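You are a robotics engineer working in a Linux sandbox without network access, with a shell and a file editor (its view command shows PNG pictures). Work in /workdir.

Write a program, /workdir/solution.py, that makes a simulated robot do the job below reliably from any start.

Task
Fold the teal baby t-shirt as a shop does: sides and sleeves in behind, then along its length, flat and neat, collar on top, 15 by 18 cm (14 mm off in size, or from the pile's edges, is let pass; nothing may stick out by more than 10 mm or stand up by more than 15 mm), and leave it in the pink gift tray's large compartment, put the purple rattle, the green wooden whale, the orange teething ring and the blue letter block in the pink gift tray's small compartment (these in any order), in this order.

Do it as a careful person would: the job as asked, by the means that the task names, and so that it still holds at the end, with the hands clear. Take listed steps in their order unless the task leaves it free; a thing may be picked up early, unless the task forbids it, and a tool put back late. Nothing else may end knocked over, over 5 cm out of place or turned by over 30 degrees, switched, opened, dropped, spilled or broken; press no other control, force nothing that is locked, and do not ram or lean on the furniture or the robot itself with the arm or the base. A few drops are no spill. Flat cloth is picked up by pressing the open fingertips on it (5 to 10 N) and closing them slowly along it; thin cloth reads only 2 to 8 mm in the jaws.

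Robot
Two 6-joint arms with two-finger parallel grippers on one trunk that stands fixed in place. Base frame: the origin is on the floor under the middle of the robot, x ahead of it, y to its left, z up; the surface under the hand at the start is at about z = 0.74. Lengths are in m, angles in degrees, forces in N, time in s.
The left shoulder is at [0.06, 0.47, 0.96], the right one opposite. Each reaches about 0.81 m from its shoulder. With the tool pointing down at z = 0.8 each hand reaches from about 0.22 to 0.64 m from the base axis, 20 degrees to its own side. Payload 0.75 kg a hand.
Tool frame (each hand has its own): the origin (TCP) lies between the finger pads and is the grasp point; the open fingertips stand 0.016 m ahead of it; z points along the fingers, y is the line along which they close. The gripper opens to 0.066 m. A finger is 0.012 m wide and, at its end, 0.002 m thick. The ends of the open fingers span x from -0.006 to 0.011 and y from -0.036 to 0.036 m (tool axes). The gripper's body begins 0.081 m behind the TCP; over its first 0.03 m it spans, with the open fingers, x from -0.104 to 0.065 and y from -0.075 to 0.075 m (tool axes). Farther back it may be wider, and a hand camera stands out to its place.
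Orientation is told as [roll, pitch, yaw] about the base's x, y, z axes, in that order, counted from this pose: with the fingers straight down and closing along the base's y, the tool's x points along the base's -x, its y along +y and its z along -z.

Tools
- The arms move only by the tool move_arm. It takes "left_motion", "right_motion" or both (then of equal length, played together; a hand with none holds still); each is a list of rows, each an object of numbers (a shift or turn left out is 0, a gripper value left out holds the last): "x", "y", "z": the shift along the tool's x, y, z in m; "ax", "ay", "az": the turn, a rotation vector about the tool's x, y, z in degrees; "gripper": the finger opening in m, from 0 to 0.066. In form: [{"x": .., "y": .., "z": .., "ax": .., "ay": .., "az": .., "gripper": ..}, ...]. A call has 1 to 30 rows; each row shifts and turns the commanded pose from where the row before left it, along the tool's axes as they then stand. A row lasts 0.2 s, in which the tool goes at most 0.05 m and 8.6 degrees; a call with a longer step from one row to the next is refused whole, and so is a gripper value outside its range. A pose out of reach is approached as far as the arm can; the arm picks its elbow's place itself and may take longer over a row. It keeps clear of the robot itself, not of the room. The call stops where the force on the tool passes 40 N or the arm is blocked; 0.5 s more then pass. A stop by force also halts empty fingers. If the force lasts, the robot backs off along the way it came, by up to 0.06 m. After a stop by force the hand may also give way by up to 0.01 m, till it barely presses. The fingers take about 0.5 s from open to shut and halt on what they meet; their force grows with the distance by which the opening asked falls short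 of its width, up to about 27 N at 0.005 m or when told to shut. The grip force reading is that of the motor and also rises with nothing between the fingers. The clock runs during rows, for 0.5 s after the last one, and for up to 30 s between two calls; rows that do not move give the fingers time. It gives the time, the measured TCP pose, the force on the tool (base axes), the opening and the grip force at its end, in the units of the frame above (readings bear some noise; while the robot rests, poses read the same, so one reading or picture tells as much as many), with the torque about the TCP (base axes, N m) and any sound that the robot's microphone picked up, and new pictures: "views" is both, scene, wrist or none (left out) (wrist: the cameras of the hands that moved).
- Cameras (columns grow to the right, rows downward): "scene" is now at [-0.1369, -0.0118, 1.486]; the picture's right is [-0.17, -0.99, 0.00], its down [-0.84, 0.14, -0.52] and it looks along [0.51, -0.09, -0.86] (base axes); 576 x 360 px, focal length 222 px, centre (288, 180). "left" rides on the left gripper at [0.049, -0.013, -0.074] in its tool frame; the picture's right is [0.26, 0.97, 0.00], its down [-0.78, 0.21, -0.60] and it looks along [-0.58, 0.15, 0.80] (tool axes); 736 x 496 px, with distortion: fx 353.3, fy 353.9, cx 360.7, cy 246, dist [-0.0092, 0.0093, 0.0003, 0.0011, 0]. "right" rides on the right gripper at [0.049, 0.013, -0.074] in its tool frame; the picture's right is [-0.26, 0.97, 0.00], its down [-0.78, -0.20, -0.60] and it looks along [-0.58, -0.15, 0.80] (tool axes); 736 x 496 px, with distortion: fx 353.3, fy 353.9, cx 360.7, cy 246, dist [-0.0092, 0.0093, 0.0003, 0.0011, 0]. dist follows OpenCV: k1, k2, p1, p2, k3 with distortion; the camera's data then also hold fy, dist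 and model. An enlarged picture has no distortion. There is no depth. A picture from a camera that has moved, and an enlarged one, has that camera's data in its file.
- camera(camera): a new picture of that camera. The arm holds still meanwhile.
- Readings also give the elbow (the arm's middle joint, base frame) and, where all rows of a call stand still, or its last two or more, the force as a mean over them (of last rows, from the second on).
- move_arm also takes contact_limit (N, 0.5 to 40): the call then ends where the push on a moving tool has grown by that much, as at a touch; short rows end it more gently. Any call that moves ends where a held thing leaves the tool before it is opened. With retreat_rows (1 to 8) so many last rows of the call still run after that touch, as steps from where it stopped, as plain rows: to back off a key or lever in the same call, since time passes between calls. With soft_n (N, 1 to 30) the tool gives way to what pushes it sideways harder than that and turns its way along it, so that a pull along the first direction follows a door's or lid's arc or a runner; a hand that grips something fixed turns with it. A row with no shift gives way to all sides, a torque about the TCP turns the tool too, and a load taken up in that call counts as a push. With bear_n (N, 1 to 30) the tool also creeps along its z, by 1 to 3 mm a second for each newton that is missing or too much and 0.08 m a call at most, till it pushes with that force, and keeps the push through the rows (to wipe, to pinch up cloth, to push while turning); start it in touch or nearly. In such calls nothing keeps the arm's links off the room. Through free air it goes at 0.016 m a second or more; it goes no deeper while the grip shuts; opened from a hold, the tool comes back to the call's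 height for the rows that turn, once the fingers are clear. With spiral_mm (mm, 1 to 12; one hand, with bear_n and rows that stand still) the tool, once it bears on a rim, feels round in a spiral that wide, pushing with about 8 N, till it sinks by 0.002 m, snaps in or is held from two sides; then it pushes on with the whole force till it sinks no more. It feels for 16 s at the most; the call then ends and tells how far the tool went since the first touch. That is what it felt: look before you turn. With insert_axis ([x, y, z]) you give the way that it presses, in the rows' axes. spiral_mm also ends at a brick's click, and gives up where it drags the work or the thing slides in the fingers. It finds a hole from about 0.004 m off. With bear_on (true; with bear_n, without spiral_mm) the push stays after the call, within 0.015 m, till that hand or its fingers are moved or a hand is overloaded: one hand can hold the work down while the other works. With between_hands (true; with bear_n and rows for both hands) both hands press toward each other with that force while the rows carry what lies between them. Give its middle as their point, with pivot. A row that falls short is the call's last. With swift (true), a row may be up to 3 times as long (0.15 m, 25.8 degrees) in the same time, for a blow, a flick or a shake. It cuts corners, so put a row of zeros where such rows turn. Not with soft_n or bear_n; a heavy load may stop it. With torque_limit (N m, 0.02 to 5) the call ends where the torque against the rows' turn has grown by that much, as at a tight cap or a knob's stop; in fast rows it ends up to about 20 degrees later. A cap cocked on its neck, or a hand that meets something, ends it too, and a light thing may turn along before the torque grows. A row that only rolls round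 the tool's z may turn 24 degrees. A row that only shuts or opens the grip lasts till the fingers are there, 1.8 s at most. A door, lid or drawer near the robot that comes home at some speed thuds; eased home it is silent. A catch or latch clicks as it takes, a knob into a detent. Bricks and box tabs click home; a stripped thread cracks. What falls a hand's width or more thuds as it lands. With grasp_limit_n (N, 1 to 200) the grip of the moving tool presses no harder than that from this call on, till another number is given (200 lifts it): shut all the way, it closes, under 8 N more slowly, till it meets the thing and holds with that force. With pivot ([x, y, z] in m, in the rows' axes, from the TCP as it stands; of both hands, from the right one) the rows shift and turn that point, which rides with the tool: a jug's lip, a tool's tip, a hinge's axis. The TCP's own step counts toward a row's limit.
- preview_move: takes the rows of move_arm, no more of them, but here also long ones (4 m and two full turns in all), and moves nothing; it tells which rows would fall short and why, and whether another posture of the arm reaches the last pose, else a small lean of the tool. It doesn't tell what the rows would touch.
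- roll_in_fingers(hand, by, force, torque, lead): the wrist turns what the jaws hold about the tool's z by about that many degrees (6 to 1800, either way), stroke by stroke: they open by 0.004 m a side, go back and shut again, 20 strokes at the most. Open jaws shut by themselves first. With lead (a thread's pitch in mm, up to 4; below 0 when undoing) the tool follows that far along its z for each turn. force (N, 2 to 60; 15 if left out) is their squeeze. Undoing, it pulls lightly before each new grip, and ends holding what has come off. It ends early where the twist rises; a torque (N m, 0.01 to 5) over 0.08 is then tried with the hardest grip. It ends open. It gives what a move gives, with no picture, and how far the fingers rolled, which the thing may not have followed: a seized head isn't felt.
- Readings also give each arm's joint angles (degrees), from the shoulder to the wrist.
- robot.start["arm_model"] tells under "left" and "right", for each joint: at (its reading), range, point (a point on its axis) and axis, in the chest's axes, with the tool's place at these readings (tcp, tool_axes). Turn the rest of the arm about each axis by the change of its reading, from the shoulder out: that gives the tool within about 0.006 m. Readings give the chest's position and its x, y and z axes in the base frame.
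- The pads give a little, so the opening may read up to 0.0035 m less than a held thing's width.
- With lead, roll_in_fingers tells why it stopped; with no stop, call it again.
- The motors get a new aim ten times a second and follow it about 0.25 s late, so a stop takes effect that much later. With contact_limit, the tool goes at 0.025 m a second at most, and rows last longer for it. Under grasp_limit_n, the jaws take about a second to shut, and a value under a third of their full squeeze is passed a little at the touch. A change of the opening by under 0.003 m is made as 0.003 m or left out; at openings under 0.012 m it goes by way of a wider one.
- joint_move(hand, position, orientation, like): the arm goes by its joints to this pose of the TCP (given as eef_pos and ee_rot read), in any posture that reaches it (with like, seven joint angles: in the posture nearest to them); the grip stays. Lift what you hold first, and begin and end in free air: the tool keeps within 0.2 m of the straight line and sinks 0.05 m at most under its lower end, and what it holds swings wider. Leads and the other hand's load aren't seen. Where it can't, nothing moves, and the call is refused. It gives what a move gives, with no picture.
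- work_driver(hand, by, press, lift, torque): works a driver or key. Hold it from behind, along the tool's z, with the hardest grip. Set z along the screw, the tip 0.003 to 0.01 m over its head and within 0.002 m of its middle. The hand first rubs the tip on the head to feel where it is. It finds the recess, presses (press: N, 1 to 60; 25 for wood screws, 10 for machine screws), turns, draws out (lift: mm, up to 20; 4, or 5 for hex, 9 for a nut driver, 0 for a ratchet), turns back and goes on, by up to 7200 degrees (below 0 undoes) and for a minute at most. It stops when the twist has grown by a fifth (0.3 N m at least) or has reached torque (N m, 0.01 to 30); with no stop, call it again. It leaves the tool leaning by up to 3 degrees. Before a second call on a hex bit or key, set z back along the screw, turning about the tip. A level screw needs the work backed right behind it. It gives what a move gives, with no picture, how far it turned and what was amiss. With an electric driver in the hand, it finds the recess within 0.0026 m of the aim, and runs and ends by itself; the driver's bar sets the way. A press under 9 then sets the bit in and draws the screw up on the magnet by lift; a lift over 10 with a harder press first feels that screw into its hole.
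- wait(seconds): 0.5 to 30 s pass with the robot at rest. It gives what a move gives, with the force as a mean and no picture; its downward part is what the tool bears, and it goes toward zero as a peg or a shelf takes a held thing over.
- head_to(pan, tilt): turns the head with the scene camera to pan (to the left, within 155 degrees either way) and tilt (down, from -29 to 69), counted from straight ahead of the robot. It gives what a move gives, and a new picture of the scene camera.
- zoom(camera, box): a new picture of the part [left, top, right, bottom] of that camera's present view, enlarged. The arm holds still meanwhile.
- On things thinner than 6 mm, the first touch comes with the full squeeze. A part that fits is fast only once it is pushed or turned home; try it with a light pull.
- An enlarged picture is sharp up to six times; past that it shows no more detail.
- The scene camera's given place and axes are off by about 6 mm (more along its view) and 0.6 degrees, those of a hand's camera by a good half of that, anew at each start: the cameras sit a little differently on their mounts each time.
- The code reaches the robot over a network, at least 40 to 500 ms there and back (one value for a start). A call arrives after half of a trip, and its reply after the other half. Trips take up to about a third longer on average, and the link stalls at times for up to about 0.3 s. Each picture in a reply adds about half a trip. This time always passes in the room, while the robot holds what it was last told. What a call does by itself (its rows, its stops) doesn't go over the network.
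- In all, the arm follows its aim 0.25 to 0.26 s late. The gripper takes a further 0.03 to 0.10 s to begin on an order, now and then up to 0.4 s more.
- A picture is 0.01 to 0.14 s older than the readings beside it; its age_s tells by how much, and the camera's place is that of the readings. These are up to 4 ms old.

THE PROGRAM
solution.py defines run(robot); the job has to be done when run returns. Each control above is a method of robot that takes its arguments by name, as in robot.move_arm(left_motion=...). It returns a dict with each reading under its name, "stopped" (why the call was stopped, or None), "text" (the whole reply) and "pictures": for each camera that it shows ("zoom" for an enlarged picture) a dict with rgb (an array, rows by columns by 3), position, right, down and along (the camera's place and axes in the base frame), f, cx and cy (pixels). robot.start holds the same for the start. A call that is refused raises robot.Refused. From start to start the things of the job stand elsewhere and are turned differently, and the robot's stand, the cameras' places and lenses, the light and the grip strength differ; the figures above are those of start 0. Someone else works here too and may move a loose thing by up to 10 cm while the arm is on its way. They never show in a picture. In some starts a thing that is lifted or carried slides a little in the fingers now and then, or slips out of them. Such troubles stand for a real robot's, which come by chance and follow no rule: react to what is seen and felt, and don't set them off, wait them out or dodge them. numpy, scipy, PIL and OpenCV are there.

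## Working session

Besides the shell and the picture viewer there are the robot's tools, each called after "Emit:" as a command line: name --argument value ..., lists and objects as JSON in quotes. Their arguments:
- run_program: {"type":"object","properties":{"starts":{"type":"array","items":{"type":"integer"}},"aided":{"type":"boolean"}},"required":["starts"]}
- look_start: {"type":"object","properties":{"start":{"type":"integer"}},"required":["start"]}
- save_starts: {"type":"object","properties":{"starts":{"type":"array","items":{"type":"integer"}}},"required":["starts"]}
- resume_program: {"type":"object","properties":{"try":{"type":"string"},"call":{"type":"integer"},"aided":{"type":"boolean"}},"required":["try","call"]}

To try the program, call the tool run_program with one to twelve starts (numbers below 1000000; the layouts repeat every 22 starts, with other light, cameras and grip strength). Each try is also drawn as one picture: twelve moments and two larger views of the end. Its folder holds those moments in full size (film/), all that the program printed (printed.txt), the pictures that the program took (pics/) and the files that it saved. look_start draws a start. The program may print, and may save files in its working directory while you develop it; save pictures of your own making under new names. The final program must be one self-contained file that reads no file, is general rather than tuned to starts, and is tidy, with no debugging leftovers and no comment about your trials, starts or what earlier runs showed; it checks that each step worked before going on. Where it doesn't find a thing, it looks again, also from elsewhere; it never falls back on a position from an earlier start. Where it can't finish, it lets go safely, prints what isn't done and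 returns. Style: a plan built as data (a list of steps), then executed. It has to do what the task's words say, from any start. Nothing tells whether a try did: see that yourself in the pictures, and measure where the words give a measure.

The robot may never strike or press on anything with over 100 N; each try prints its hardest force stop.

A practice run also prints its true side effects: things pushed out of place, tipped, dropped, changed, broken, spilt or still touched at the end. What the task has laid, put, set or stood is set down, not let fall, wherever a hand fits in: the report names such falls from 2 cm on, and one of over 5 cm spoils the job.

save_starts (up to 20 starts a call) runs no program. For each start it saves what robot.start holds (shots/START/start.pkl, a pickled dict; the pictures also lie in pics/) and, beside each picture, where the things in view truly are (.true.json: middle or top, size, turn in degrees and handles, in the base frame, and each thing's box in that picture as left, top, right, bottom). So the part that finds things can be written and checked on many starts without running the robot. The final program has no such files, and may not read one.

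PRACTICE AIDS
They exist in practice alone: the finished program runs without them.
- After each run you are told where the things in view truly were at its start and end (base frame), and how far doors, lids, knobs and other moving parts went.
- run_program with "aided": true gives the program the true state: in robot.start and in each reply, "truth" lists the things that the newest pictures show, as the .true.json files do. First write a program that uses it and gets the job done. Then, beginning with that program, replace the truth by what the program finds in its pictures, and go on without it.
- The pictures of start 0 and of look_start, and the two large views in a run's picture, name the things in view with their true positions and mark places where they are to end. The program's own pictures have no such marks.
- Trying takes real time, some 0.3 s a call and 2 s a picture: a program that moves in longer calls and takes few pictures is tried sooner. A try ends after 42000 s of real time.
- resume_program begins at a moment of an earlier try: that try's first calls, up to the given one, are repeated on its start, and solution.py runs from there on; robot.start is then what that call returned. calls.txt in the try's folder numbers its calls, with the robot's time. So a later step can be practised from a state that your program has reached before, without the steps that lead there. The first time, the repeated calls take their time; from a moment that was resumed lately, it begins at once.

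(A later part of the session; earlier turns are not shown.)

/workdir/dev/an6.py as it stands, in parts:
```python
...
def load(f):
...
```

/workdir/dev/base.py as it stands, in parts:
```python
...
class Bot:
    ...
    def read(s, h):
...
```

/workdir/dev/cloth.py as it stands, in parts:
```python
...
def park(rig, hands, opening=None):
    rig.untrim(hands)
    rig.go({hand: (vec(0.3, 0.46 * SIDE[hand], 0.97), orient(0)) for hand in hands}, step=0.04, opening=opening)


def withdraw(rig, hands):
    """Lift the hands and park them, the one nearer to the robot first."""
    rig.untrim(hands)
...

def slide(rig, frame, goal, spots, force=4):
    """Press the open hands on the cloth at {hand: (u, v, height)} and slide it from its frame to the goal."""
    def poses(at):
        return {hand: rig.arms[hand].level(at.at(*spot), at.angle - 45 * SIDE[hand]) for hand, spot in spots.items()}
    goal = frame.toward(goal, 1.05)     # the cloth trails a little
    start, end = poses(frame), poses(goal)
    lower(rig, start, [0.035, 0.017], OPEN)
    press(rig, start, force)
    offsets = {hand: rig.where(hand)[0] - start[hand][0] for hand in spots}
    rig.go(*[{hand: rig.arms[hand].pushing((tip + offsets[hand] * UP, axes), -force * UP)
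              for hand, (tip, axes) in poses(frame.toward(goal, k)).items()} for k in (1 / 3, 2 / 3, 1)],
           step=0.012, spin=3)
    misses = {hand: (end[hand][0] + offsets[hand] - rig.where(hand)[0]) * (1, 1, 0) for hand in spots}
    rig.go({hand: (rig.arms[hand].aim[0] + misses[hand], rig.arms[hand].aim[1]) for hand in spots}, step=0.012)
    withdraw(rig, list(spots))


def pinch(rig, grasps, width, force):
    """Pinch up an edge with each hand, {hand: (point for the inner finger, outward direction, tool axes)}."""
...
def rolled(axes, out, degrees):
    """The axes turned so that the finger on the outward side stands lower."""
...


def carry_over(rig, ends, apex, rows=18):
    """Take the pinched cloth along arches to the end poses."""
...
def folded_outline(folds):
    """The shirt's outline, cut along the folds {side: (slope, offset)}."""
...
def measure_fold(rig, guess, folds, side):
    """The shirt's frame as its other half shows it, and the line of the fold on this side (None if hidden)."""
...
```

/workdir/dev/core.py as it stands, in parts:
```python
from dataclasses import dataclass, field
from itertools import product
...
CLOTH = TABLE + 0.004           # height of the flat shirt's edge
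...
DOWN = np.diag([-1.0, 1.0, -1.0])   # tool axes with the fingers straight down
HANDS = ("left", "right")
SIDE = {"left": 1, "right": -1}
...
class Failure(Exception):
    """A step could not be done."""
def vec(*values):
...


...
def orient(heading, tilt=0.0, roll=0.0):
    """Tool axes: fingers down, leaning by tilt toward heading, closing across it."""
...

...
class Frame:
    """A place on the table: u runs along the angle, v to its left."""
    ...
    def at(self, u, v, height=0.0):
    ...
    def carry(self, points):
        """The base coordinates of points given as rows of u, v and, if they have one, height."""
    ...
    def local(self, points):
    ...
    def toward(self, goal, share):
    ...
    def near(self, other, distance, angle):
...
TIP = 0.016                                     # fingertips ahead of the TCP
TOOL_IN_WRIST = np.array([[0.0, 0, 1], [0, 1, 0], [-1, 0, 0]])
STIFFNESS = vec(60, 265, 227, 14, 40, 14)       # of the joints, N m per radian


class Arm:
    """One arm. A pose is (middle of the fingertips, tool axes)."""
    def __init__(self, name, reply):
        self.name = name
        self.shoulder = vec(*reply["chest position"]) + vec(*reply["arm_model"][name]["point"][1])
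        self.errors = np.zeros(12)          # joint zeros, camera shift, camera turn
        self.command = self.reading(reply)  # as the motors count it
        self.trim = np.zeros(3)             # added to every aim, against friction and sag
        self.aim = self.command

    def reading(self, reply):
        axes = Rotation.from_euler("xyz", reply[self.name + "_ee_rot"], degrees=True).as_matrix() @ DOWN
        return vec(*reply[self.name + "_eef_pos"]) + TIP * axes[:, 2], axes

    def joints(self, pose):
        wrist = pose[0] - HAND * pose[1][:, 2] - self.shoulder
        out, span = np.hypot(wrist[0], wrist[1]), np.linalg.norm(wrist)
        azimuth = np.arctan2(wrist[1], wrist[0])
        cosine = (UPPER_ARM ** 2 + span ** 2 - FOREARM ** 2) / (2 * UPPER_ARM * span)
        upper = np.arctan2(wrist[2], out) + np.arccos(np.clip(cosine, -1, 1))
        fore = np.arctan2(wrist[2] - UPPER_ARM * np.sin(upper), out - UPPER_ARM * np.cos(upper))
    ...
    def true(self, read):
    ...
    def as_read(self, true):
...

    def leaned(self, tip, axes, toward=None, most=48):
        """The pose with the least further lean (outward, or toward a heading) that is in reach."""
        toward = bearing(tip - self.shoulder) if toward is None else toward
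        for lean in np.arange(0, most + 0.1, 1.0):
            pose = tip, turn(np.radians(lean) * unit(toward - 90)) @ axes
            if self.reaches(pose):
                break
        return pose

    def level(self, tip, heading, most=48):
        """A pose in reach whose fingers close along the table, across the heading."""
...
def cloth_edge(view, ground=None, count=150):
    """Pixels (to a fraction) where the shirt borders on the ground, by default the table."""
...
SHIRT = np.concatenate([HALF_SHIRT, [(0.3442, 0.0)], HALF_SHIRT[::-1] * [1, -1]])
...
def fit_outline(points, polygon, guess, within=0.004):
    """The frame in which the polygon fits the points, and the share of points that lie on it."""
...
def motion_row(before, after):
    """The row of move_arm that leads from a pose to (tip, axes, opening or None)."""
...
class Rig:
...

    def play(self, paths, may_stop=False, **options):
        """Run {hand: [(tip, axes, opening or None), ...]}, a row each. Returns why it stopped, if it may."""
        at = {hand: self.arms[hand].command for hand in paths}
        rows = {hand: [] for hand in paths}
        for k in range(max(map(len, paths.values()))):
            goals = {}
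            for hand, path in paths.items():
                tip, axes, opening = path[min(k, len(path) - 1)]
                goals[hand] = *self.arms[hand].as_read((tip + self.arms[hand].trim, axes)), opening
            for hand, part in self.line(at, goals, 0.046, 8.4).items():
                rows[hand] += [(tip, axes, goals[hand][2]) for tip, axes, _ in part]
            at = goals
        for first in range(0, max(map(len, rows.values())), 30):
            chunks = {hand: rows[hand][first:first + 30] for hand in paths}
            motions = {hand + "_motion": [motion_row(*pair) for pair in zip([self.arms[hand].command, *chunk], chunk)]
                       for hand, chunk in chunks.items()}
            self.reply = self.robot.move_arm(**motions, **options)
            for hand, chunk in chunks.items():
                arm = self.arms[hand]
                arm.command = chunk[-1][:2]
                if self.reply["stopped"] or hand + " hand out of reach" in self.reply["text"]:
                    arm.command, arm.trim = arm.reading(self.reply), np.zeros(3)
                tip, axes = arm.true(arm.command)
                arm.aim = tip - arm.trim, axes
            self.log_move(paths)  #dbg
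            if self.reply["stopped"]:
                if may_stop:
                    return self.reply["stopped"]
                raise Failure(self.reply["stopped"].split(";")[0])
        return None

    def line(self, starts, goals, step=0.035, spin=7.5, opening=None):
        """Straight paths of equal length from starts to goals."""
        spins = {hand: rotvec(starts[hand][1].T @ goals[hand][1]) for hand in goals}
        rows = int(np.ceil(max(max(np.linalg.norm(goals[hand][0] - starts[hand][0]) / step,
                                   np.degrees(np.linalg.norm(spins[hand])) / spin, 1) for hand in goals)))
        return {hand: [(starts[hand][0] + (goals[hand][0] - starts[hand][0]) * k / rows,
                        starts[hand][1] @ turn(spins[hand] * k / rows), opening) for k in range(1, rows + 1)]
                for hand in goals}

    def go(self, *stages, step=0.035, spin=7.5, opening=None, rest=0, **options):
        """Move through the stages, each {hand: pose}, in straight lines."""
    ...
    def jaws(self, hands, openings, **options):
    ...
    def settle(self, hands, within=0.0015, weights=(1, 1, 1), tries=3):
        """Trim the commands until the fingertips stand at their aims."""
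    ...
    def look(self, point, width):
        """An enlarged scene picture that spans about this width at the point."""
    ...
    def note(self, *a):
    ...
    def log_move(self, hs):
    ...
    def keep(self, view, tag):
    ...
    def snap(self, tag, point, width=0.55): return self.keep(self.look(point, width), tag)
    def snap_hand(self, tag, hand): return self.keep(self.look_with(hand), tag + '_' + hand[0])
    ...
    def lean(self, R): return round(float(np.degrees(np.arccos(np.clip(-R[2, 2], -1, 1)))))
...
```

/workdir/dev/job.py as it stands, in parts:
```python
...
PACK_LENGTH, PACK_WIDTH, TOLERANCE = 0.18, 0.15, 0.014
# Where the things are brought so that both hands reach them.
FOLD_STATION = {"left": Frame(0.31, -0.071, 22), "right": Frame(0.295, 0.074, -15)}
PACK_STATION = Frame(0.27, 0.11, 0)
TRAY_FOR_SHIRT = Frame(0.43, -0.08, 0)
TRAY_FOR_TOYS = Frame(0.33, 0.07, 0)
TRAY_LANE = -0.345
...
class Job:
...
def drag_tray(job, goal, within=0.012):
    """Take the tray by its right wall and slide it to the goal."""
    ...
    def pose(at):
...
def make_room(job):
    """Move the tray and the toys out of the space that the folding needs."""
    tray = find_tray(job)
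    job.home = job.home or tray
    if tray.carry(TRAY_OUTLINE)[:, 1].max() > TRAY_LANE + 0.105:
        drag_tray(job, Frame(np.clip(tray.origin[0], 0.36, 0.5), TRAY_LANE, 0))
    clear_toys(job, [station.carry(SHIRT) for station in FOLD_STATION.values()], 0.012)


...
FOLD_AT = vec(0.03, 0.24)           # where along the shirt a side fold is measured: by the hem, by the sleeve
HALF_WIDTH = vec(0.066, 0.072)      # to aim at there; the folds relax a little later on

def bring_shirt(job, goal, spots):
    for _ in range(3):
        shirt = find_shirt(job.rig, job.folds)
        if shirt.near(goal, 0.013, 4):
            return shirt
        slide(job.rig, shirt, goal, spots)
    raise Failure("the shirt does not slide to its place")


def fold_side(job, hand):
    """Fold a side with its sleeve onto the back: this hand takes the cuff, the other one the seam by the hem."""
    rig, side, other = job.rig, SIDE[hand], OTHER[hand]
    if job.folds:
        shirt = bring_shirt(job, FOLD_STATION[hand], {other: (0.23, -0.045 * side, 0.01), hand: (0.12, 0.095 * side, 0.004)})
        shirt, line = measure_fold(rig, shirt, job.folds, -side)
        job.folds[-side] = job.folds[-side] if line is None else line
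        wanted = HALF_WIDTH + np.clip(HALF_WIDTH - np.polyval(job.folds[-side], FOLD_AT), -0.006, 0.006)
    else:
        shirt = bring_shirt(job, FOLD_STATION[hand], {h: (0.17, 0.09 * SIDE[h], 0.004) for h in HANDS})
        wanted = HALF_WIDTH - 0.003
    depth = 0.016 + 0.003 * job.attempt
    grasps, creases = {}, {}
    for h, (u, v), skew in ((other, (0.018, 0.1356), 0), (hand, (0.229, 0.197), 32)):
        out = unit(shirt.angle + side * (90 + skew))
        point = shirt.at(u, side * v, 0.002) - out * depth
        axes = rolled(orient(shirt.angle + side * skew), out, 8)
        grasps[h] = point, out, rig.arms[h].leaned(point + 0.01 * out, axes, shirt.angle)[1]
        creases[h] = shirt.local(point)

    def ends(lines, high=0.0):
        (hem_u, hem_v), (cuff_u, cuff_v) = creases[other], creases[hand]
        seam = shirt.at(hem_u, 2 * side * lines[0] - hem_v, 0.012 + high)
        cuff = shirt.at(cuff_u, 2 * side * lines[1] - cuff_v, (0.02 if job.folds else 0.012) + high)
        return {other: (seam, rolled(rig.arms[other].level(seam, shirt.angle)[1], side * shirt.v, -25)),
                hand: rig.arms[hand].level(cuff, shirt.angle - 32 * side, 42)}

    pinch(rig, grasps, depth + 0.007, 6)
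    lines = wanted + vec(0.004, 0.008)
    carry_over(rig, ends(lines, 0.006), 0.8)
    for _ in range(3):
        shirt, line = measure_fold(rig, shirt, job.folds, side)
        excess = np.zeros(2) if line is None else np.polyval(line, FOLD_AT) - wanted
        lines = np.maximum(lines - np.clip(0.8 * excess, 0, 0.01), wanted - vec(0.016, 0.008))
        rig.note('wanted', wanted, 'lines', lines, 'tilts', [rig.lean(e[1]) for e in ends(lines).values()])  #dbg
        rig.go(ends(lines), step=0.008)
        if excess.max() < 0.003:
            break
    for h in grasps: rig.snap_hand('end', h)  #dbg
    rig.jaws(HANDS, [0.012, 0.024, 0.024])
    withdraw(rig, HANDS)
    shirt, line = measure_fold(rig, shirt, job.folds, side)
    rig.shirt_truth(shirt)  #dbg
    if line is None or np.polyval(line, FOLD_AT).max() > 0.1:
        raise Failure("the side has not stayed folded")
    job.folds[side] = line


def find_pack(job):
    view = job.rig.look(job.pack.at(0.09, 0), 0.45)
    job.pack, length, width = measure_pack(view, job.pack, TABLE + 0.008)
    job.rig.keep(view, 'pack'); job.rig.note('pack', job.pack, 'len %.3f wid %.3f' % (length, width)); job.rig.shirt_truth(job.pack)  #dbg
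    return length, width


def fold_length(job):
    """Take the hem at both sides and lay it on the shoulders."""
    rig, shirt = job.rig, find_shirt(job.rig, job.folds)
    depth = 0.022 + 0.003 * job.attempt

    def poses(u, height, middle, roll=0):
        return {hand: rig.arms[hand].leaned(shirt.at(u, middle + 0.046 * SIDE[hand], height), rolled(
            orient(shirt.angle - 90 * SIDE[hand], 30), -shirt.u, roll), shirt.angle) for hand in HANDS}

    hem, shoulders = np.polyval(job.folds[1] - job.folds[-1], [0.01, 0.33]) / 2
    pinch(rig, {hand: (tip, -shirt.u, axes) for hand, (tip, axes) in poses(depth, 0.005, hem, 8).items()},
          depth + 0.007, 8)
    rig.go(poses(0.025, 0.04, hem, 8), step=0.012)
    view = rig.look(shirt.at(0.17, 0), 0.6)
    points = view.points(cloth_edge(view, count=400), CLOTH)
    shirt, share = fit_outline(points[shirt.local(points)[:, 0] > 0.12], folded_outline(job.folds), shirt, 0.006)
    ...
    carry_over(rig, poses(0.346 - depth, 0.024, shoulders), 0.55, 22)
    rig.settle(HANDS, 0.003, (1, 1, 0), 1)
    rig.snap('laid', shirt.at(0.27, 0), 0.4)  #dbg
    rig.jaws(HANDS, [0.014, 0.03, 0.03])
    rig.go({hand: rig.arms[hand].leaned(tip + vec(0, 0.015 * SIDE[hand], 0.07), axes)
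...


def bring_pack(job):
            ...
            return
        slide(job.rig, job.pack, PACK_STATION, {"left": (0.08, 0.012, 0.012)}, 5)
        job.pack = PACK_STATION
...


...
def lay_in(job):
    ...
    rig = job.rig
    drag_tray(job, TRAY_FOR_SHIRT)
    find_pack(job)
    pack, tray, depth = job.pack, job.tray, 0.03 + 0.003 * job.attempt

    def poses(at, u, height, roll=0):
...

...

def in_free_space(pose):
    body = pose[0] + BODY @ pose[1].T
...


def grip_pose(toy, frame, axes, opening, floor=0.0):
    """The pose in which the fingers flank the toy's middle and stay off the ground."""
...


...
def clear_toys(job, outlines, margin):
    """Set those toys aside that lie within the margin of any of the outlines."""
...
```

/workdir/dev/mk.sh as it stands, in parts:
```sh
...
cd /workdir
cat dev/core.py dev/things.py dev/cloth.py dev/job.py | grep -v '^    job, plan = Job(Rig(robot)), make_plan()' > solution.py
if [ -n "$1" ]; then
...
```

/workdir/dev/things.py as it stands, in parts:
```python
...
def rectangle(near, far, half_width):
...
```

```bash
cd /workdir && grep -h "out of reach" runs/021_start3*/log.txt | cut -c1-520 | head -8; echo; grep -n "out of reach" runs/021_start34/calls.txt | head -3 | cut -c1-400; python3 - <<'E'
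import pickle
f=open('runs/021_start39/trace.pkl','rb')
n=0
try:
    while True:
        name,rep,arms,se=pickle.load(f)
        if 'out of reach' in rep['text']:
            print(rep['text']); print({k:v for k,v in rep.items() if k!='text'}); n+=1
            if n>1: break
except EOFError: pass
E
```

```text
lower     w1305 t365.2 | l [269 157 781] e[0 0 0] r[0 0 0] F[0 0 2] o40.0 g0 | r [272  61 769] e[-1 -1  1] r[0 0 0] F[-3 -6  3] o39.6 g0  left hand out of reach, approached as far as the arm can: row 2 (row 2: the arm would meet the robot's body; short by 0.007 m and 0.0 degrees)
lower     w1312 t366.1 | l [269 157 781] e[0 0 0] r[0 0 0] F[-1 -1  2] o40.0 g0 | r [274  62 766] e[1 0 9] r[0 0 0] F[-4 -8  3] o39.6 g0  left hand out of reach, approached as far as the arm can: row 1 (row 1: the arm would meet the robot's body; short by 0.008 m and 1.0 degrees)
press     w1318 t366.9 | l [269 157 780] e[0 0 0] r[0 0 0] F[0 0 2] o40.0 g0 | r [274  63 765] e[ 3  4 22] r[1 0 0] F[-4 -7  4] o39.6 g0  left hand out of reach, approached as far as the arm can: row 1 (row 1: the arm would meet the robot's body; short by 0.005 m and 0.0 degrees)
press     w1324 t367.8 | l [269 157 780] e[0 0 0] r[0 0 0] F[-1  0  2] o40.0 g0 | r [274  63 764] e[ 7 11 26] r[ 2 -1 -1] F[-3 -6  3] o39.6 g0  left hand out of reach, approached as far as the arm can: row 1 (row 1: the arm would meet the robot's body; short by 0.006 m and 1.0 degrees)
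lower     w1422 t391.4 | l [267 158 772] e[0 0 0] r[0 0 0] F[-2 -1  0] o43.0 g0 | r [279  67 797] e[ 4  5 29] r[ 3 -1 -1] F[2 1 4] o43.0 g0  left hand out of reach, approached as far as the arm can: row 2 (row 2: the arm would meet the robot's body; short by 0.003 m and 0.0 degrees)
lower     w1427 t392.2 | l [267 158 772] e[0 0 0] r[0 0 0] F[-1 -1  1] o43.0 g0 | r [276  64 792] e[ 2  2 35] r[ 3 -1 -1] F[0 1 4] o43.0 g0  left hand out of reach, approached as far as the arm can: row 1 (row 1: the arm would meet the robot's body; short by 0.008 m and 0.0 degrees)
press     w1432 t393.0 | l [267 158 772] e[0 0 0] r[0 0 0] F[-1 -1  3] o43.0 g0 | r [275  63 790] e[ 3  5 48] r[ 4 -1 -1] F[1 0 3] o43.0 g0  left hand out of reach, approached as far as the arm can: row 1 (row 1: the arm would meet the robot's body; short by 0.005 m and 0.0 degrees)
press     w1438 t393.9 | l [267 159 771] e[0 0 0] r[0 0 0] F[-1  0  2] o43.0 g0 | r [275  62 788] e[ 6 11 49] r[ 5 -2 -1] F[0 2 3] o43.0 g0  left hand out of reach, approached as far as the arm can: row 1 (row 1: the arm would meet the robot's body; short by 0.005 m and 0.0 degrees)

time: 203.5
left_eef_pos: [0.2933, 0.1185, 0.7749]
left_ee_rot: [9.4, -28.1, -113.4]
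left_contact_force: [-1.8, 2.7, 3.0]
left_wrist_torque: [-0.02, 0.11, -0.12]
left_opening: 0.0286
left_grasp_force: 0.0
left_joint angles: [46.5, 26.6, 0.0, 120.8, 62.5, 24.1, -120.9]
left_elbow: [0.189, 0.334, 1.202]
right_eef_pos: [0.2673, 0.0153, 0.7878]
right_ee_rot: [-8.1, -30.7, 75.9]
right_contact_force: [-0.2, -1.2, 2.6]
right_wrist_torque: [-0.17, 0.05, -0.04]
right_opening: 0.0292
right_grasp_force: 0.0
right_joint angles: [68.5, 34.1, 0.0, 102.4, -19.7, 12.9, 12.8]
right_elbow: [0.1401, -0.2679, 1.1751]
right hand out of reach, approached as far as the arm can: row 2 (row 2: the arm would meet the robot's body; short by 0.005 m and 0.0 degrees)
left joints allow a turn about the tool's z of: [50.0, -290.0]
right joints allow a turn about the tool's z of: [130.0, 0.0]
chest position: [0.0001, 0.0001, 0.9598]
chest axes: [[1.0, 0.0, 0.0], [0.0, 1.0, 0.0], [0.0, 0.0, 1.0]]
head pan, tilt: [0.0, 51.9]
{'stopped': None, 'time': 203.5, 'left_eef_pos': [0.2933, 0.1185, 0.7749], 'left_ee_rot': [9.4, -28.1, -113.4], 'left_contact_force': [-1.8, 2.7, 3.0], 'left_wrist_torque': [-0.02, 0.11, -0.12], 'left_opening': 0.0286, 'left_grasp_force': 0.0, 'left_joint angles': [46.5, 26.6, 0.0, 120.8, 62.5, 24.1, -120.9], 'left_elbow': [0.189, 0.334, 1.202], 'right_eef_pos': [0.2673, 0.0153, 0.7878], 'right_ee_rot': [-8.1, -30.7, 75.9], 'right_contact_force': [-0.2, -1.2, 2.6], 'right_wrist_torque': [-0.17, 0.05, -0.04], 'right_opening': 0.0292, 'right_grasp_force': 0.0, 'right_joint angles': [68.5, 34.1, 0.0, 102.4, -19.7, 12.9, 12.8], 'right_elbow': [0.1401, -0.2679, 1.1751], 'right hand out of reach, approached as far as the arm can': "row 2 (row 2: the arm would meet the robot's body; short by 0.005 m and 0.0 degrees)", "left joints allow a turn about the tool's z of": [50.0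, -290.0], "right joints allow a turn about the tool's z of": [130.0, 0.0], 'chest position': [0.0001, 0.0001, 0.9598], 'chest axes': [[1.0, 0.0, 0.0], [0.0, 1.0, 0.0], [0.0, 0.0, 1.0]], 'head pan, tilt': [0.0, 51.9]}
time: 204.6
left_eef_pos: [0.2936, 0.1178, 0.7719]
left_ee_rot: [9.6, -28.3, -113.4]
left_contact_force: [-0.2, 0.5, 3.2]
left_wrist_torque: [0.0, 0.14, -0.11]
left_opening: 0.0286
left_grasp_force: 0.0
left_joint angles: [46.5, 27.2, 0.0, 120.8, 64.3, 23.8, -122.7]
left_elbow: [0.191, 0.3321, 1.2001]
right_eef_pos: [0.2672, 0.0153, 0.7876]
right_ee_rot: [-8.1, -30.7, 75.9]
right_contact_force: [-0.8, -0.6, 3.2]
right_wrist_torque: [-0.14, 0.0, -0.06]
right_opening: 0.0292
right_grasp_force: 0.0
right_joint angles: [68.5, 34.1, 0.0, 102.5, -19.7, 12.8, 12.8]
right_elbow: [0.1401, -0.2679, 1.1751]
right hand out of reach, approached as far as the arm can: row 1 (row 1: the arm would meet the robot's body; short by 0.008 m and 0.0 degrees)
left joints allow a turn about the tool's z of: [50.0, -300.0]
right joints allow a turn about the tool's z of: [130.0, 0.0]
chest position: [0.0001, 0.0001, 0.9598]
chest axes: [[1.0, 0.0, 0.0], [0.0, 1.0, 0.0], [0.0, 0.0, 1.0]]
head pan, tilt: [0.0, 51.9]
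{'stopped': None, 'time': 204.6, 'left_eef_pos': [0.2936, 0.1178, 0.7719], 'left_ee_rot': [9.6, -28.3, -113.4], 'left_contact_force': [-0.2, 0.5, 3.2], 'left_wrist_torque': [0.0, 0.14, -0.11], 'left_opening': 0.0286, 'left_grasp_force': 0.0, 'left_joint angles': [46.5, 27.2, 0.0, 120.8, 64.3, 23.8, -122.7], 'left_elbow': [0.191, 0.3321, 1.2001], 'right_eef_pos': [0.2672, 0.0153, 0.7876], 'right_ee_rot': [-8.1, -30.7, 75.9], 'right_contact_force': [-0.8, -0.6, 3.2], 'right_wrist_torque': [-0.14, 0.0, -0.06], 'right_opening': 0.0292, 'right_grasp_force': 0.0, 'right_joint angles': [68.5, 34.1, 0.0, 102.5, -19.7, 12.8, 12.8], 'right_elbow': [0.1401, -0.2679, 1.1751], 'right hand out of reach, approached as far as the arm can': "row 1 (row 1: the arm would meet the robot's body; short by 0.008 m and 0.0 degrees)", "left joints allow a turn about the tool's z of": [50.0, -300.0], "right joints allow a turn about the tool's z of": [130.0, 0.0], 'chest position': [0.0001, 0.0001, 0.9598], 'chest axes': [[1.0, 0.0, 0.0], [0.0, 1.0, 0.0], [0.0, 0.0, 1.0]], 'head pan, tilt': [0.0, 51.9]}
```

```bash
cd /workdir && python3 - <<'E'
import re
s=open('dev/core.py').read()
old=s[s.index("    def play(self, paths"):s.index("    def line(self, starts")]
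new='''    def play(self, paths, may_stop=False, **options):
        """Run {hand: [(tip, axes, opening or None), ...]}, a row each. Returns why it stopped, if it may."""
        arms = {hand: self.arms[hand] for hand in paths}
        goals = [{hand: (*arms[hand].as_read((tip + arms[hand].trim, axes)), opening)
                  for hand, (tip, axes, opening) in zip(paths, row)} for row in zip(*paths.values())]
        shortfalls = 0
        while goals:
            rows = [{hand: arm.command for hand, arm in arms.items()}]
            for goal in goals:
                parts = self.line(rows[-1], goal, 0.046, 8.4)
                rows += [{hand: (*pose[:2], goal[hand][2]) for hand, pose in zip(parts, row)}
                         for row in zip(*parts.values())]
            self.reply = self.robot.move_arm(**options, **{
                hand + "_motion": [motion_row(before[hand], after[hand]) for before, after in zip(rows, rows[1:31])]
                for hand in arms})
            short = dict(re.findall(r"(left|right) hand out of reach\\D*(\\d+)", self.reply["text"]))
            played = min(30, len(rows) - 1, *map(int, short.values()))
            for hand, arm in arms.items():
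                arm.follow(rows[played][hand][:2], self.reply, self.reply["stopped"] or hand in short)
            self.log_move(paths)  #dbg
            if self.reply["stopped"]:
                if may_stop:
                    return self.reply["stopped"]
                raise Failure(self.reply["stopped"].split(";")[0])
            goals, shortfalls = rows[played + 1:], shortfalls + bool(short)
            if shortfalls > 3:
                raise Failure(f"the {' and '.join(short)} hand does not reach its place")
        return None

    def synchronise(self, hand):
        """After a move that ended early, give the arm its command afresh as an absolute pose."""
        arm = self.arms[hand]
        if not arm.exact:
            tip, axes = arm.command
            self.reply = self.robot.joint_move(
                hand=hand, position=(tip - TIP * axes[:, 2]).tolist(), like=self.reply[hand + "_joint angles"],
                orientation=Rotation.from_matrix(axes @ DOWN).as_euler("xyz", degrees=True).tolist())
            arm.exact = not self.reply["stopped"]
            self.log_move([hand])  #dbg

'''
s=s.replace(old,new)
s=s.replace('''        self.aim = self.command

''','''        self.aim = self.command
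        self.exact = True                   # whether the command is known exactly

    def follow(self, command, reply, cut_short):
        """Keep track of a move: its last command or, if it was cut short, where the arm has got to."""
        self.command = self.reading(reply) if cut_short else command
        if cut_short:
            self.trim, self.exact = np.zeros(3), False
        tip, axes = self.true(self.command)
        self.aim = tip - self.trim, axes

''',1)
s=s.replace("from dataclasses import","import re\nfrom dataclasses import",1)
open('dev/core.py','w').write(s)

s=open('dev/cloth.py').read()
s=s.replace('''for hand in hands}, step=0.04, opening=opening)

''','''for hand in hands}, step=0.04, opening=opening)
    for hand in hands:
        rig.synchronise(hand)

''',1)
s=s.replace("def slide(rig, frame, goal, spots, force=4):","def slide(rig, frame, goal, spots, force=8):").replace("frame.toward(goal, 1.05)","frame.toward(goal, 1.02)")
open('dev/cloth.py','w').write(s)
E
grep -n "play(" dev/core.py dev/cloth.py dev/job.py; python3 - <<'E'
import sys; sys.path.insert(0,'/workdir')
import numpy as np
G={}; exec(open('/workdir/dev/core.py').read(),G)
from scipy.spatial.transform import Rotation
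BODY = np.array([(0.065, 0, -0.097), (-0.104, 0, -0.097), (0, 0.085, -0.097), (0, -0.085, -0.097)])
import pickle
for run in ('021_start39','021_start34'):
    f=open('/workdir/runs/%s/trace.pkl'%run,'rb'); seen=set()
    try:
        while True:
            name,rep,arms,se=pickle.load(f)
            for h in ('left','right'):
                if h+' hand out of reach' in rep['text']:
                    ax=Rotation.from_euler('xyz',rep[h+'_ee_rot'],degrees=True).as_matrix()@G['DOWN']; tip=np.array(rep[h+'_eef_pos'])+0.016*ax[:,2]
                    b=tip+BODY@ax.T; k=b[:,0].argmin(); key=(h,tuple(np.round(b[k],3)))
                    if key not in seen: seen.add(key); print(run,name,h,np.round(tip,3),np.round(b[k],3),rep[h+'_ee_rot'])
    except EOFError: pass
E
```

```text
dev/core.py:338:    def play(self, paths, may_stop=False, **options):
dev/core.py:395:        return self.play({hand: path + path[-1:] * rest for hand, path in paths.items()}, **options)
dev/core.py:401:        return self.play({hand: [(*self.arms[hand].aim, opening) for opening in openings] for hand in hands},
dev/cloth.py:103:    rig.play(paths)
021_start39 lower right [0.271 0.023 0.774] [0.166 0.005 0.846] [-8.1, -30.7, 75.9]
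021_start39 lower right [0.27  0.019 0.77 ] [0.166 0.    0.844] [-7.4, -30.0, 76.2]
021_start39 lower right [0.27  0.019 0.77 ] [0.166 0.001 0.844] [-7.4, -30.0, 76.2]
021_start39 press right [0.27  0.019 0.769] [0.166 0.001 0.843] [-7.5, -30.0, 76.3]
021_start39 lower right [0.273 0.02  0.767] [0.169 0.001 0.84 ] [-7.7, -30.4, 76.2]
021_start39 lower right [0.274 0.02  0.757] [0.17  0.    0.831] [-7.3, -30.5, 76.4]
021_start39 press right [0.274 0.02  0.757] [0.17  0.001 0.831] [-7.3, -30.6, 76.4]
021_start34 lower left [0.27  0.167 0.774] [0.167 0.202 0.844] [11.0, -27.9, -88.6]
021_start34 press left [0.269 0.168 0.773] [0.167 0.202 0.843] [11.0, -27.8, -88.6]
021_start34 lower left [0.268 0.168 0.766] [0.167 0.203 0.838] [10.1, -26.9, -89.1]
021_start34 lower left [0.268 0.169 0.765] [0.167 0.204 0.837] [10.1, -26.8, -89.2]
021_start34 lower left [0.27  0.169 0.765] [0.169 0.203 0.837] [9.9, -27.0, -88.5]
021_start34 press left [0.27  0.169 0.765] [0.168 0.203 0.837] [9.9, -27.0, -88.4]
021_start34 lower left [0.268 0.172 0.753] [0.167 0.206 0.826] [9.7, -26.4, -88.9]
021_start34 press left [0.269 0.172 0.753] [0.168 0.206 0.825] [9.8, -26.4, -88.9]
021_start34 let_go left [0.271 0.169 0.758] [0.169 0.204 0.83 ] [10.2, -27.3, -88.9]
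```

```bash
cd /workdir && python3 - <<'E'
s=open('dev/core.py').read()
s=s.replace('''STIFFNESS = vec(60, 265, 227, 14, 40, 14)       # of the joints, N m per radian
''','''STIFFNESS = vec(60, 265, 227, 14, 40, 14)       # of the joints, N m per radian
BODY = np.array([(0.065, 0, -0.097), (-0.104, 0, -0.097), (0, 0.085, -0.097), (0, -0.085, -0.097)])
ROBOT_FRONT, ROOM_LEFT = 0.177, 0.66            # the gripper's body stays between these
''')
s=s.replace('''    def leaned(self, tip''','''    def has_room(self, pose, margin=0.0):
        tip, axes = self.as_read(pose)
        body = tip + BODY @ axes.T
        return body[:, 0].min() > ROBOT_FRONT + margin and body[:, 1].max() < ROOM_LEFT

    def leaned(self, tip''',1)
open('dev/core.py','w').write(s)

s=open('dev/job.py').read()
s=s.replace('''BODY = np.array([(0.065, 0, -0.097), (-0.104, 0, -0.097), (0, 0.085, -0.097), (0, -0.085, -0.097)])
ROBOT_FRONT, ROOM_LEFT = 0.178, 0.66    # the gripper's body stays between these


''','')
a=s.index("def in_free_space"); b=s.index("def grip_pose")
s=s[:a]+s[b:]
s=s.replace("in_free_space(","arm.has_room(")
s=s.replace('"right": Frame(0.295, 0.074, -15)}','"right": Frame(0.301, 0.076, -12)}')
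s=s.replace('''PACK_STATION = Frame(0.27, 0.11, 0)
TRAY_FOR_SHIRT = Frame(0.43, -0.08, 0)
''','''PACK_STATION = Frame(0.37, 0.115, 0)
TRAY_FOR_SHIRT = Frame(0.41, -0.086, 0)
''')
s=s.replace('''    clear_toys(job, [station.carry(SHIRT) for station in FOLD_STATION.values()], 0.012)''','''    pack = PACK_STATION.carry(rectangle(0, PACK_LENGTH, 0.11))
    clear_toys(job, [pack, *[station.carry(SHIRT) for station in FOLD_STATION.values()]], 0.012)''')
s=s.replace("HALF_WIDTH = vec(0.066, 0.072) ","HALF_WIDTH = vec(0.069, 0.074) ")
s=s.replace("if shirt.near(goal, 0.013, 4):","if shirt.near(goal, 0.011, 4):")
s=s.replace("        wanted = HALF_WIDTH - 0.003\n","        wanted = HALF_WIDTH\n")
old=s[s.index("    def ends(lines, high=0.0):"):s.index("    withdraw(rig, HANDS)\n    shirt, line = measure_fold")]
new='''    def ends(lines, high=0.0):
        (hem_u, hem_v), (cuff_u, cuff_v) = creases[other], creases[hand]
        seam = shirt.at(hem_u, 2 * side * lines[0] - hem_v, (0.022 if job.folds else 0.018) + high)
        cuff = shirt.at(cuff_u, 2 * side * lines[1] - cuff_v, (0.02 if job.folds else 0.012) + high)
        return {other: (seam, rolled(rig.arms[other].level(seam, shirt.angle)[1], side * shirt.v, -25)),
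                hand: rig.arms[hand].level(cuff, shirt.angle - 32 * side, 42)}

    pinch(rig, grasps, depth + 0.007, 6)
    carry_over(rig, ends(wanted + vec(0.013, 0.017), 0.006), 0.8)
    for _ in range(4):
        shirt, line = measure_fold(rig, shirt, job.folds, side)
        excess = np.zeros(2) if line is None else np.polyval(line, FOLD_AT) - wanted
        lines = vec(*[side * (shirt.local(rig.arms[h].aim[0]) + creases[h])[1] / 2 for h in (other, hand)])
        lines = np.maximum(lines - np.clip(0.9 * excess, 0, 0.012), wanted - vec(0.012, 0.008))
        rig.note('wanted', wanted, 'lines', lines, 'tilts', [rig.lean(e[1]) for e in ends(lines).values()])  #dbg
        rig.go(ends(lines), step=0.008)
        if excess.max() < 0.003:
            break
    for h in grasps: rig.snap_hand('end', h)  #dbg
    measure_fold(rig, shirt, job.folds, side)  #dbg
    rig.jaws(HANDS, [0.012, 0.016, 0.016])
    measure_fold(rig, shirt, job.folds, side)  #dbg
'''
s=s.replace(old,new)
old=s[s.index("    def poses(u, height, middle, roll=0):"):s.index("    rig.settle(HANDS, 0.003, (1, 1, 0), 1)\n    rig.snap('laid'")]
new='''    def pose(hand, u, middle, height, skew, roll=0):
        heading = shirt.angle - (90 + skew) * SIDE[hand]
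        axes = rolled(orient(heading, 30), unit(heading - 90 * SIDE[hand]), roll)
        return rig.arms[hand].leaned(shirt.at(u, middle + 0.046 * SIDE[hand], height), axes, shirt.angle)

    hem, shoulders = np.polyval(job.folds[1] - job.folds[-1], [0.01, 0.33]) / 2
    skews = {hand: next((skew for skew in (0, 8, 16) if rig.arms[hand].has_room(
        pose(hand, 0.005, hem, 0.005, skew, 8), 0.003 * job.attempt)), 24) for hand in HANDS}
    grasps = {hand: pose(hand, depth, hem, 0.005, skews[hand], 8) for hand in HANDS}
    pinch(rig, {hand: (tip, -unit(shirt.angle - skews[hand] * SIDE[hand]), axes) for hand, (tip, axes) in grasps.items()},
          depth + 0.007, 8)
    rig.go({hand: pose(hand, 0.025, hem, 0.04, skews[hand], 8) for hand in HANDS}, step=0.012)
    view = rig.look(shirt.at(0.17, 0), 0.6)
    points = view.points(cloth_edge(view, count=400), CLOTH)
    shirt, share = fit_outline(points[shirt.local(points)[:, 0] > 0.12], folded_outline(job.folds), shirt, 0.006)
    ends = {hand: pose(hand, 0.349 - depth, shoulders, 0.024, -skews[hand]) for hand in HANDS}
    rig.keep(view, 'lifted'); rig.note('lifted', shirt, share, 'skews', skews, 'tilts', [rig.lean(e[1]) for e in ends.values()])  #dbg
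    carry_over(rig, ends, 0.55, 22)
'''
s=s.replace(old,new)
s=s.replace('''{"left": (0.08, 0.012, 0.012)}, 5)''','''{"left": (0.08, 0.012, 0.012)}, 6)''')
s=s.replace('''    drag_tray(job, TRAY_FOR_SHIRT)
    find_pack(job)
''','''    find_pack(job)
    drag_tray(job, Frame(*(TRAY_FOR_SHIRT.origin + (job.pack.origin - PACK_STATION.origin) * (0, 1, 0))[:2], 0), 0.008)
''')
open('dev/job.py','w').write(s)
E
dev/mk.sh; python3 - <<'E'
import numpy as np
G={}; exec(open('/workdir/dev/core.py').read(),G)
unit=G['unit']
for hand,S in (('left',1),('right',-1)):
    for skew in (0,16):
        heading=0-(90+skew)*S
        print(hand,skew,heading,np.round(unit(heading-90*S),2),np.round(-unit(0-skew*S),2))
E
```

```text
left 0 -90 [-1. -0.  0.] [-1. -0. -0.]
left 16 -106 [-0.96  0.28  0.  ] [-0.96  0.28 -0.  ]
right 0 90 [-1.  0.  0.] [-1. -0. -0.]
right 16 106 [-0.96 -0.28  0.  ] [-0.96 -0.28 -0.  ]
```

Emit:
run_program --starts '[34,39]' --aided true

```text
start 34: the program ran to its end; ended at 183 s after 137 calls; force stops 0; side effects: none; picture: runs/022_start34/film.png
truly, at the start (base frame, m): pink gift tray's large compartment top [0.311, -0.317, 0.744], turned -88.0 degrees; teal baby t-shirt middle [0.383, 0.025, 0.742], its own corners (two of the hem, then the upper outer ends) [[0.19, -0.095, 0.742], [0.212, 0.173, 0.744], [0.487, 0.226, 0.743], [0.453, -0.191, 0.743]], the middle of its top edge [0.543, 0.012, 0.742], 100% lying open; purple rattle middle [0.208, 0.323, 0.756], turned 126.0 degrees; pink gift tray's small compartment top [0.477, -0.312, 0.744], turned -88.0 degrees; green wooden whale middle [0.553, 0.354, 0.75], turned 71.0 degrees; orange teething ring middle [0.371, 0.267, 0.748], turned 24.0 degrees; blue letter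 block middle [0.387, 0.432, 0.758], turned -52.0 degrees; pink gift tray middle [0.369, -0.315, 0.765], turned -88.0 degrees; green puzzle box middle [0.34, -0.755, 0.758], turned -93.0 degrees; orange jacks box middle [0.44, -0.765, 0.755], turned -83.0 degrees; blue marble box middle [0.24, -0.755, 0.758], turned -85.0 degrees
truly, at the end (base frame, m): pink gift tray's large compartment top [0.352, -0.344, 0.744], turned -90.0 degrees; teal baby t-shirt middle [0.485, -0.027, 0.744], its own corners (two of the hem, then the upper outer ends) [[0.358, -0.195, 0.742], [0.305, -0.038, 0.766], [0.565, -0.023, 0.754], [0.633, -0.168, 0.743]], the middle of its top edge [0.623, 0.054, 0.742], 80% lying open; purple rattle middle [0.208, 0.323, 0.756], turned 126.0 degrees; pink gift tray's small compartment top [0.519, -0.343, 0.744], turned -90.0 degrees; green wooden whale middle [0.553, 0.354, 0.75], turned 71.0 degrees; orange teething ring middle [0.371, 0.267, 0.748], turned 24.0 degrees; blue letter block middle [0.387, 0.432, 0.758], turned -52.0 degrees; pink gift tray middle [0.411, -0.344, 0.765], turned -90.0 degrees; green puzzle box middle [0.34, -0.755, 0.758], turned -93.0 degrees; blue marble box middle [0.24, -0.755, 0.758], turned -85.0 degrees; orange jacks box middle [0.44, -0.765, 0.755], turned -83.0 degrees
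Trying to fold the left side and sleeve in: the right hand holds no cloth
Trying to fold the left side and sleeve in: the right hand holds no cloth
Trying to fold the left side and sleeve in: the right hand holds no cloth
Trying to fold the left side and sleeve in: the right hand holds no cloth
Not done: fold the left side and sleeve in; fold the right side and sleeve in; fold the shirt along its length; bring the folded shirt near; lay the shirt in the large compartment; bring the tray to the toys; put the purple rattle in the small compartment; put the green wooden whale in the small compartment; put the orange teething ring in the small compartment; put the blue letter block in the small compartment; put the tray back

start 39: the program ran to its end; ended at 486 s after 346 calls; force stops 0; side effects: none; picture: runs/022_start39/film.png
truly, at the start (base frame, m): pink gift tray's large compartment top [0.414, -0.291, 0.744], turned -88.0 degrees; teal baby t-shirt middle [0.381, 0.067, 0.742], its own corners (two of the hem, then the upper outer ends) [[0.19, -0.056, 0.742], [0.207, 0.212, 0.744], [0.481, 0.27, 0.743], [0.455, -0.147, 0.743]], the middle of its top edge [0.541, 0.057, 0.742], 100% lying open; purple rattle middle [0.334, 0.328, 0.756], turned 6.0 degrees; pink gift tray's small compartment top [0.58, -0.286, 0.744], turned -88.0 degrees; green wooden whale middle [0.614, 0.355, 0.75], turned -125.0 degrees; orange teething ring middle [0.547, 0.234, 0.748], turned -157.0 degrees; blue letter block middle [0.478, 0.441, 0.758], turned -83.0 degrees; pink gift tray middle [0.472, -0.289, 0.765], turned -88.0 degrees
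truly, at the end (base frame, m): pink gift tray's large compartment top [0.412, -0.296, 0.744], turned -88.0 degrees; teal baby t-shirt middle [0.418, -0.303, 0.756], its own corners (two of the hem, then the upper outer ends) [[0.346, -0.333, 0.754], [0.345, -0.267, 0.757], [0.394, -0.342, 0.759], [0.39, -0.256, 0.754]], the middle of its top edge [0.326, -0.31, 0.746], 28% lying open; purple rattle middle [0.585, -0.353, 0.76], turned 2.0 degrees; pink gift tray's small compartment top [0.578, -0.289, 0.744], turned -88.0 degrees; green wooden whale middle [0.587, -0.307, 0.754], turned -176.0 degrees; orange teething ring middle [0.553, -0.247, 0.752], turned -114.0 degrees; blue letter block middle [0.605, -0.241, 0.762], turned -87.0 degrees; pink gift tray middle [0.47, -0.294, 0.765], turned -88.0 degrees; green puzzle box middle [0.34, -0.705, 0.758], turned -93.0 degrees; blue marble box middle [0.24, -0.705, 0.758], turned -85.0 degrees; orange jacks box middle [0.44, -0.715, 0.755], turned -83.0 degrees; red domino box middle [0.245, -0.825, 0.757], turned -87.0 degrees; yellow crayon box middle [0.345, -0.825, 0.751], turned -94.0 degrees
Done.
```

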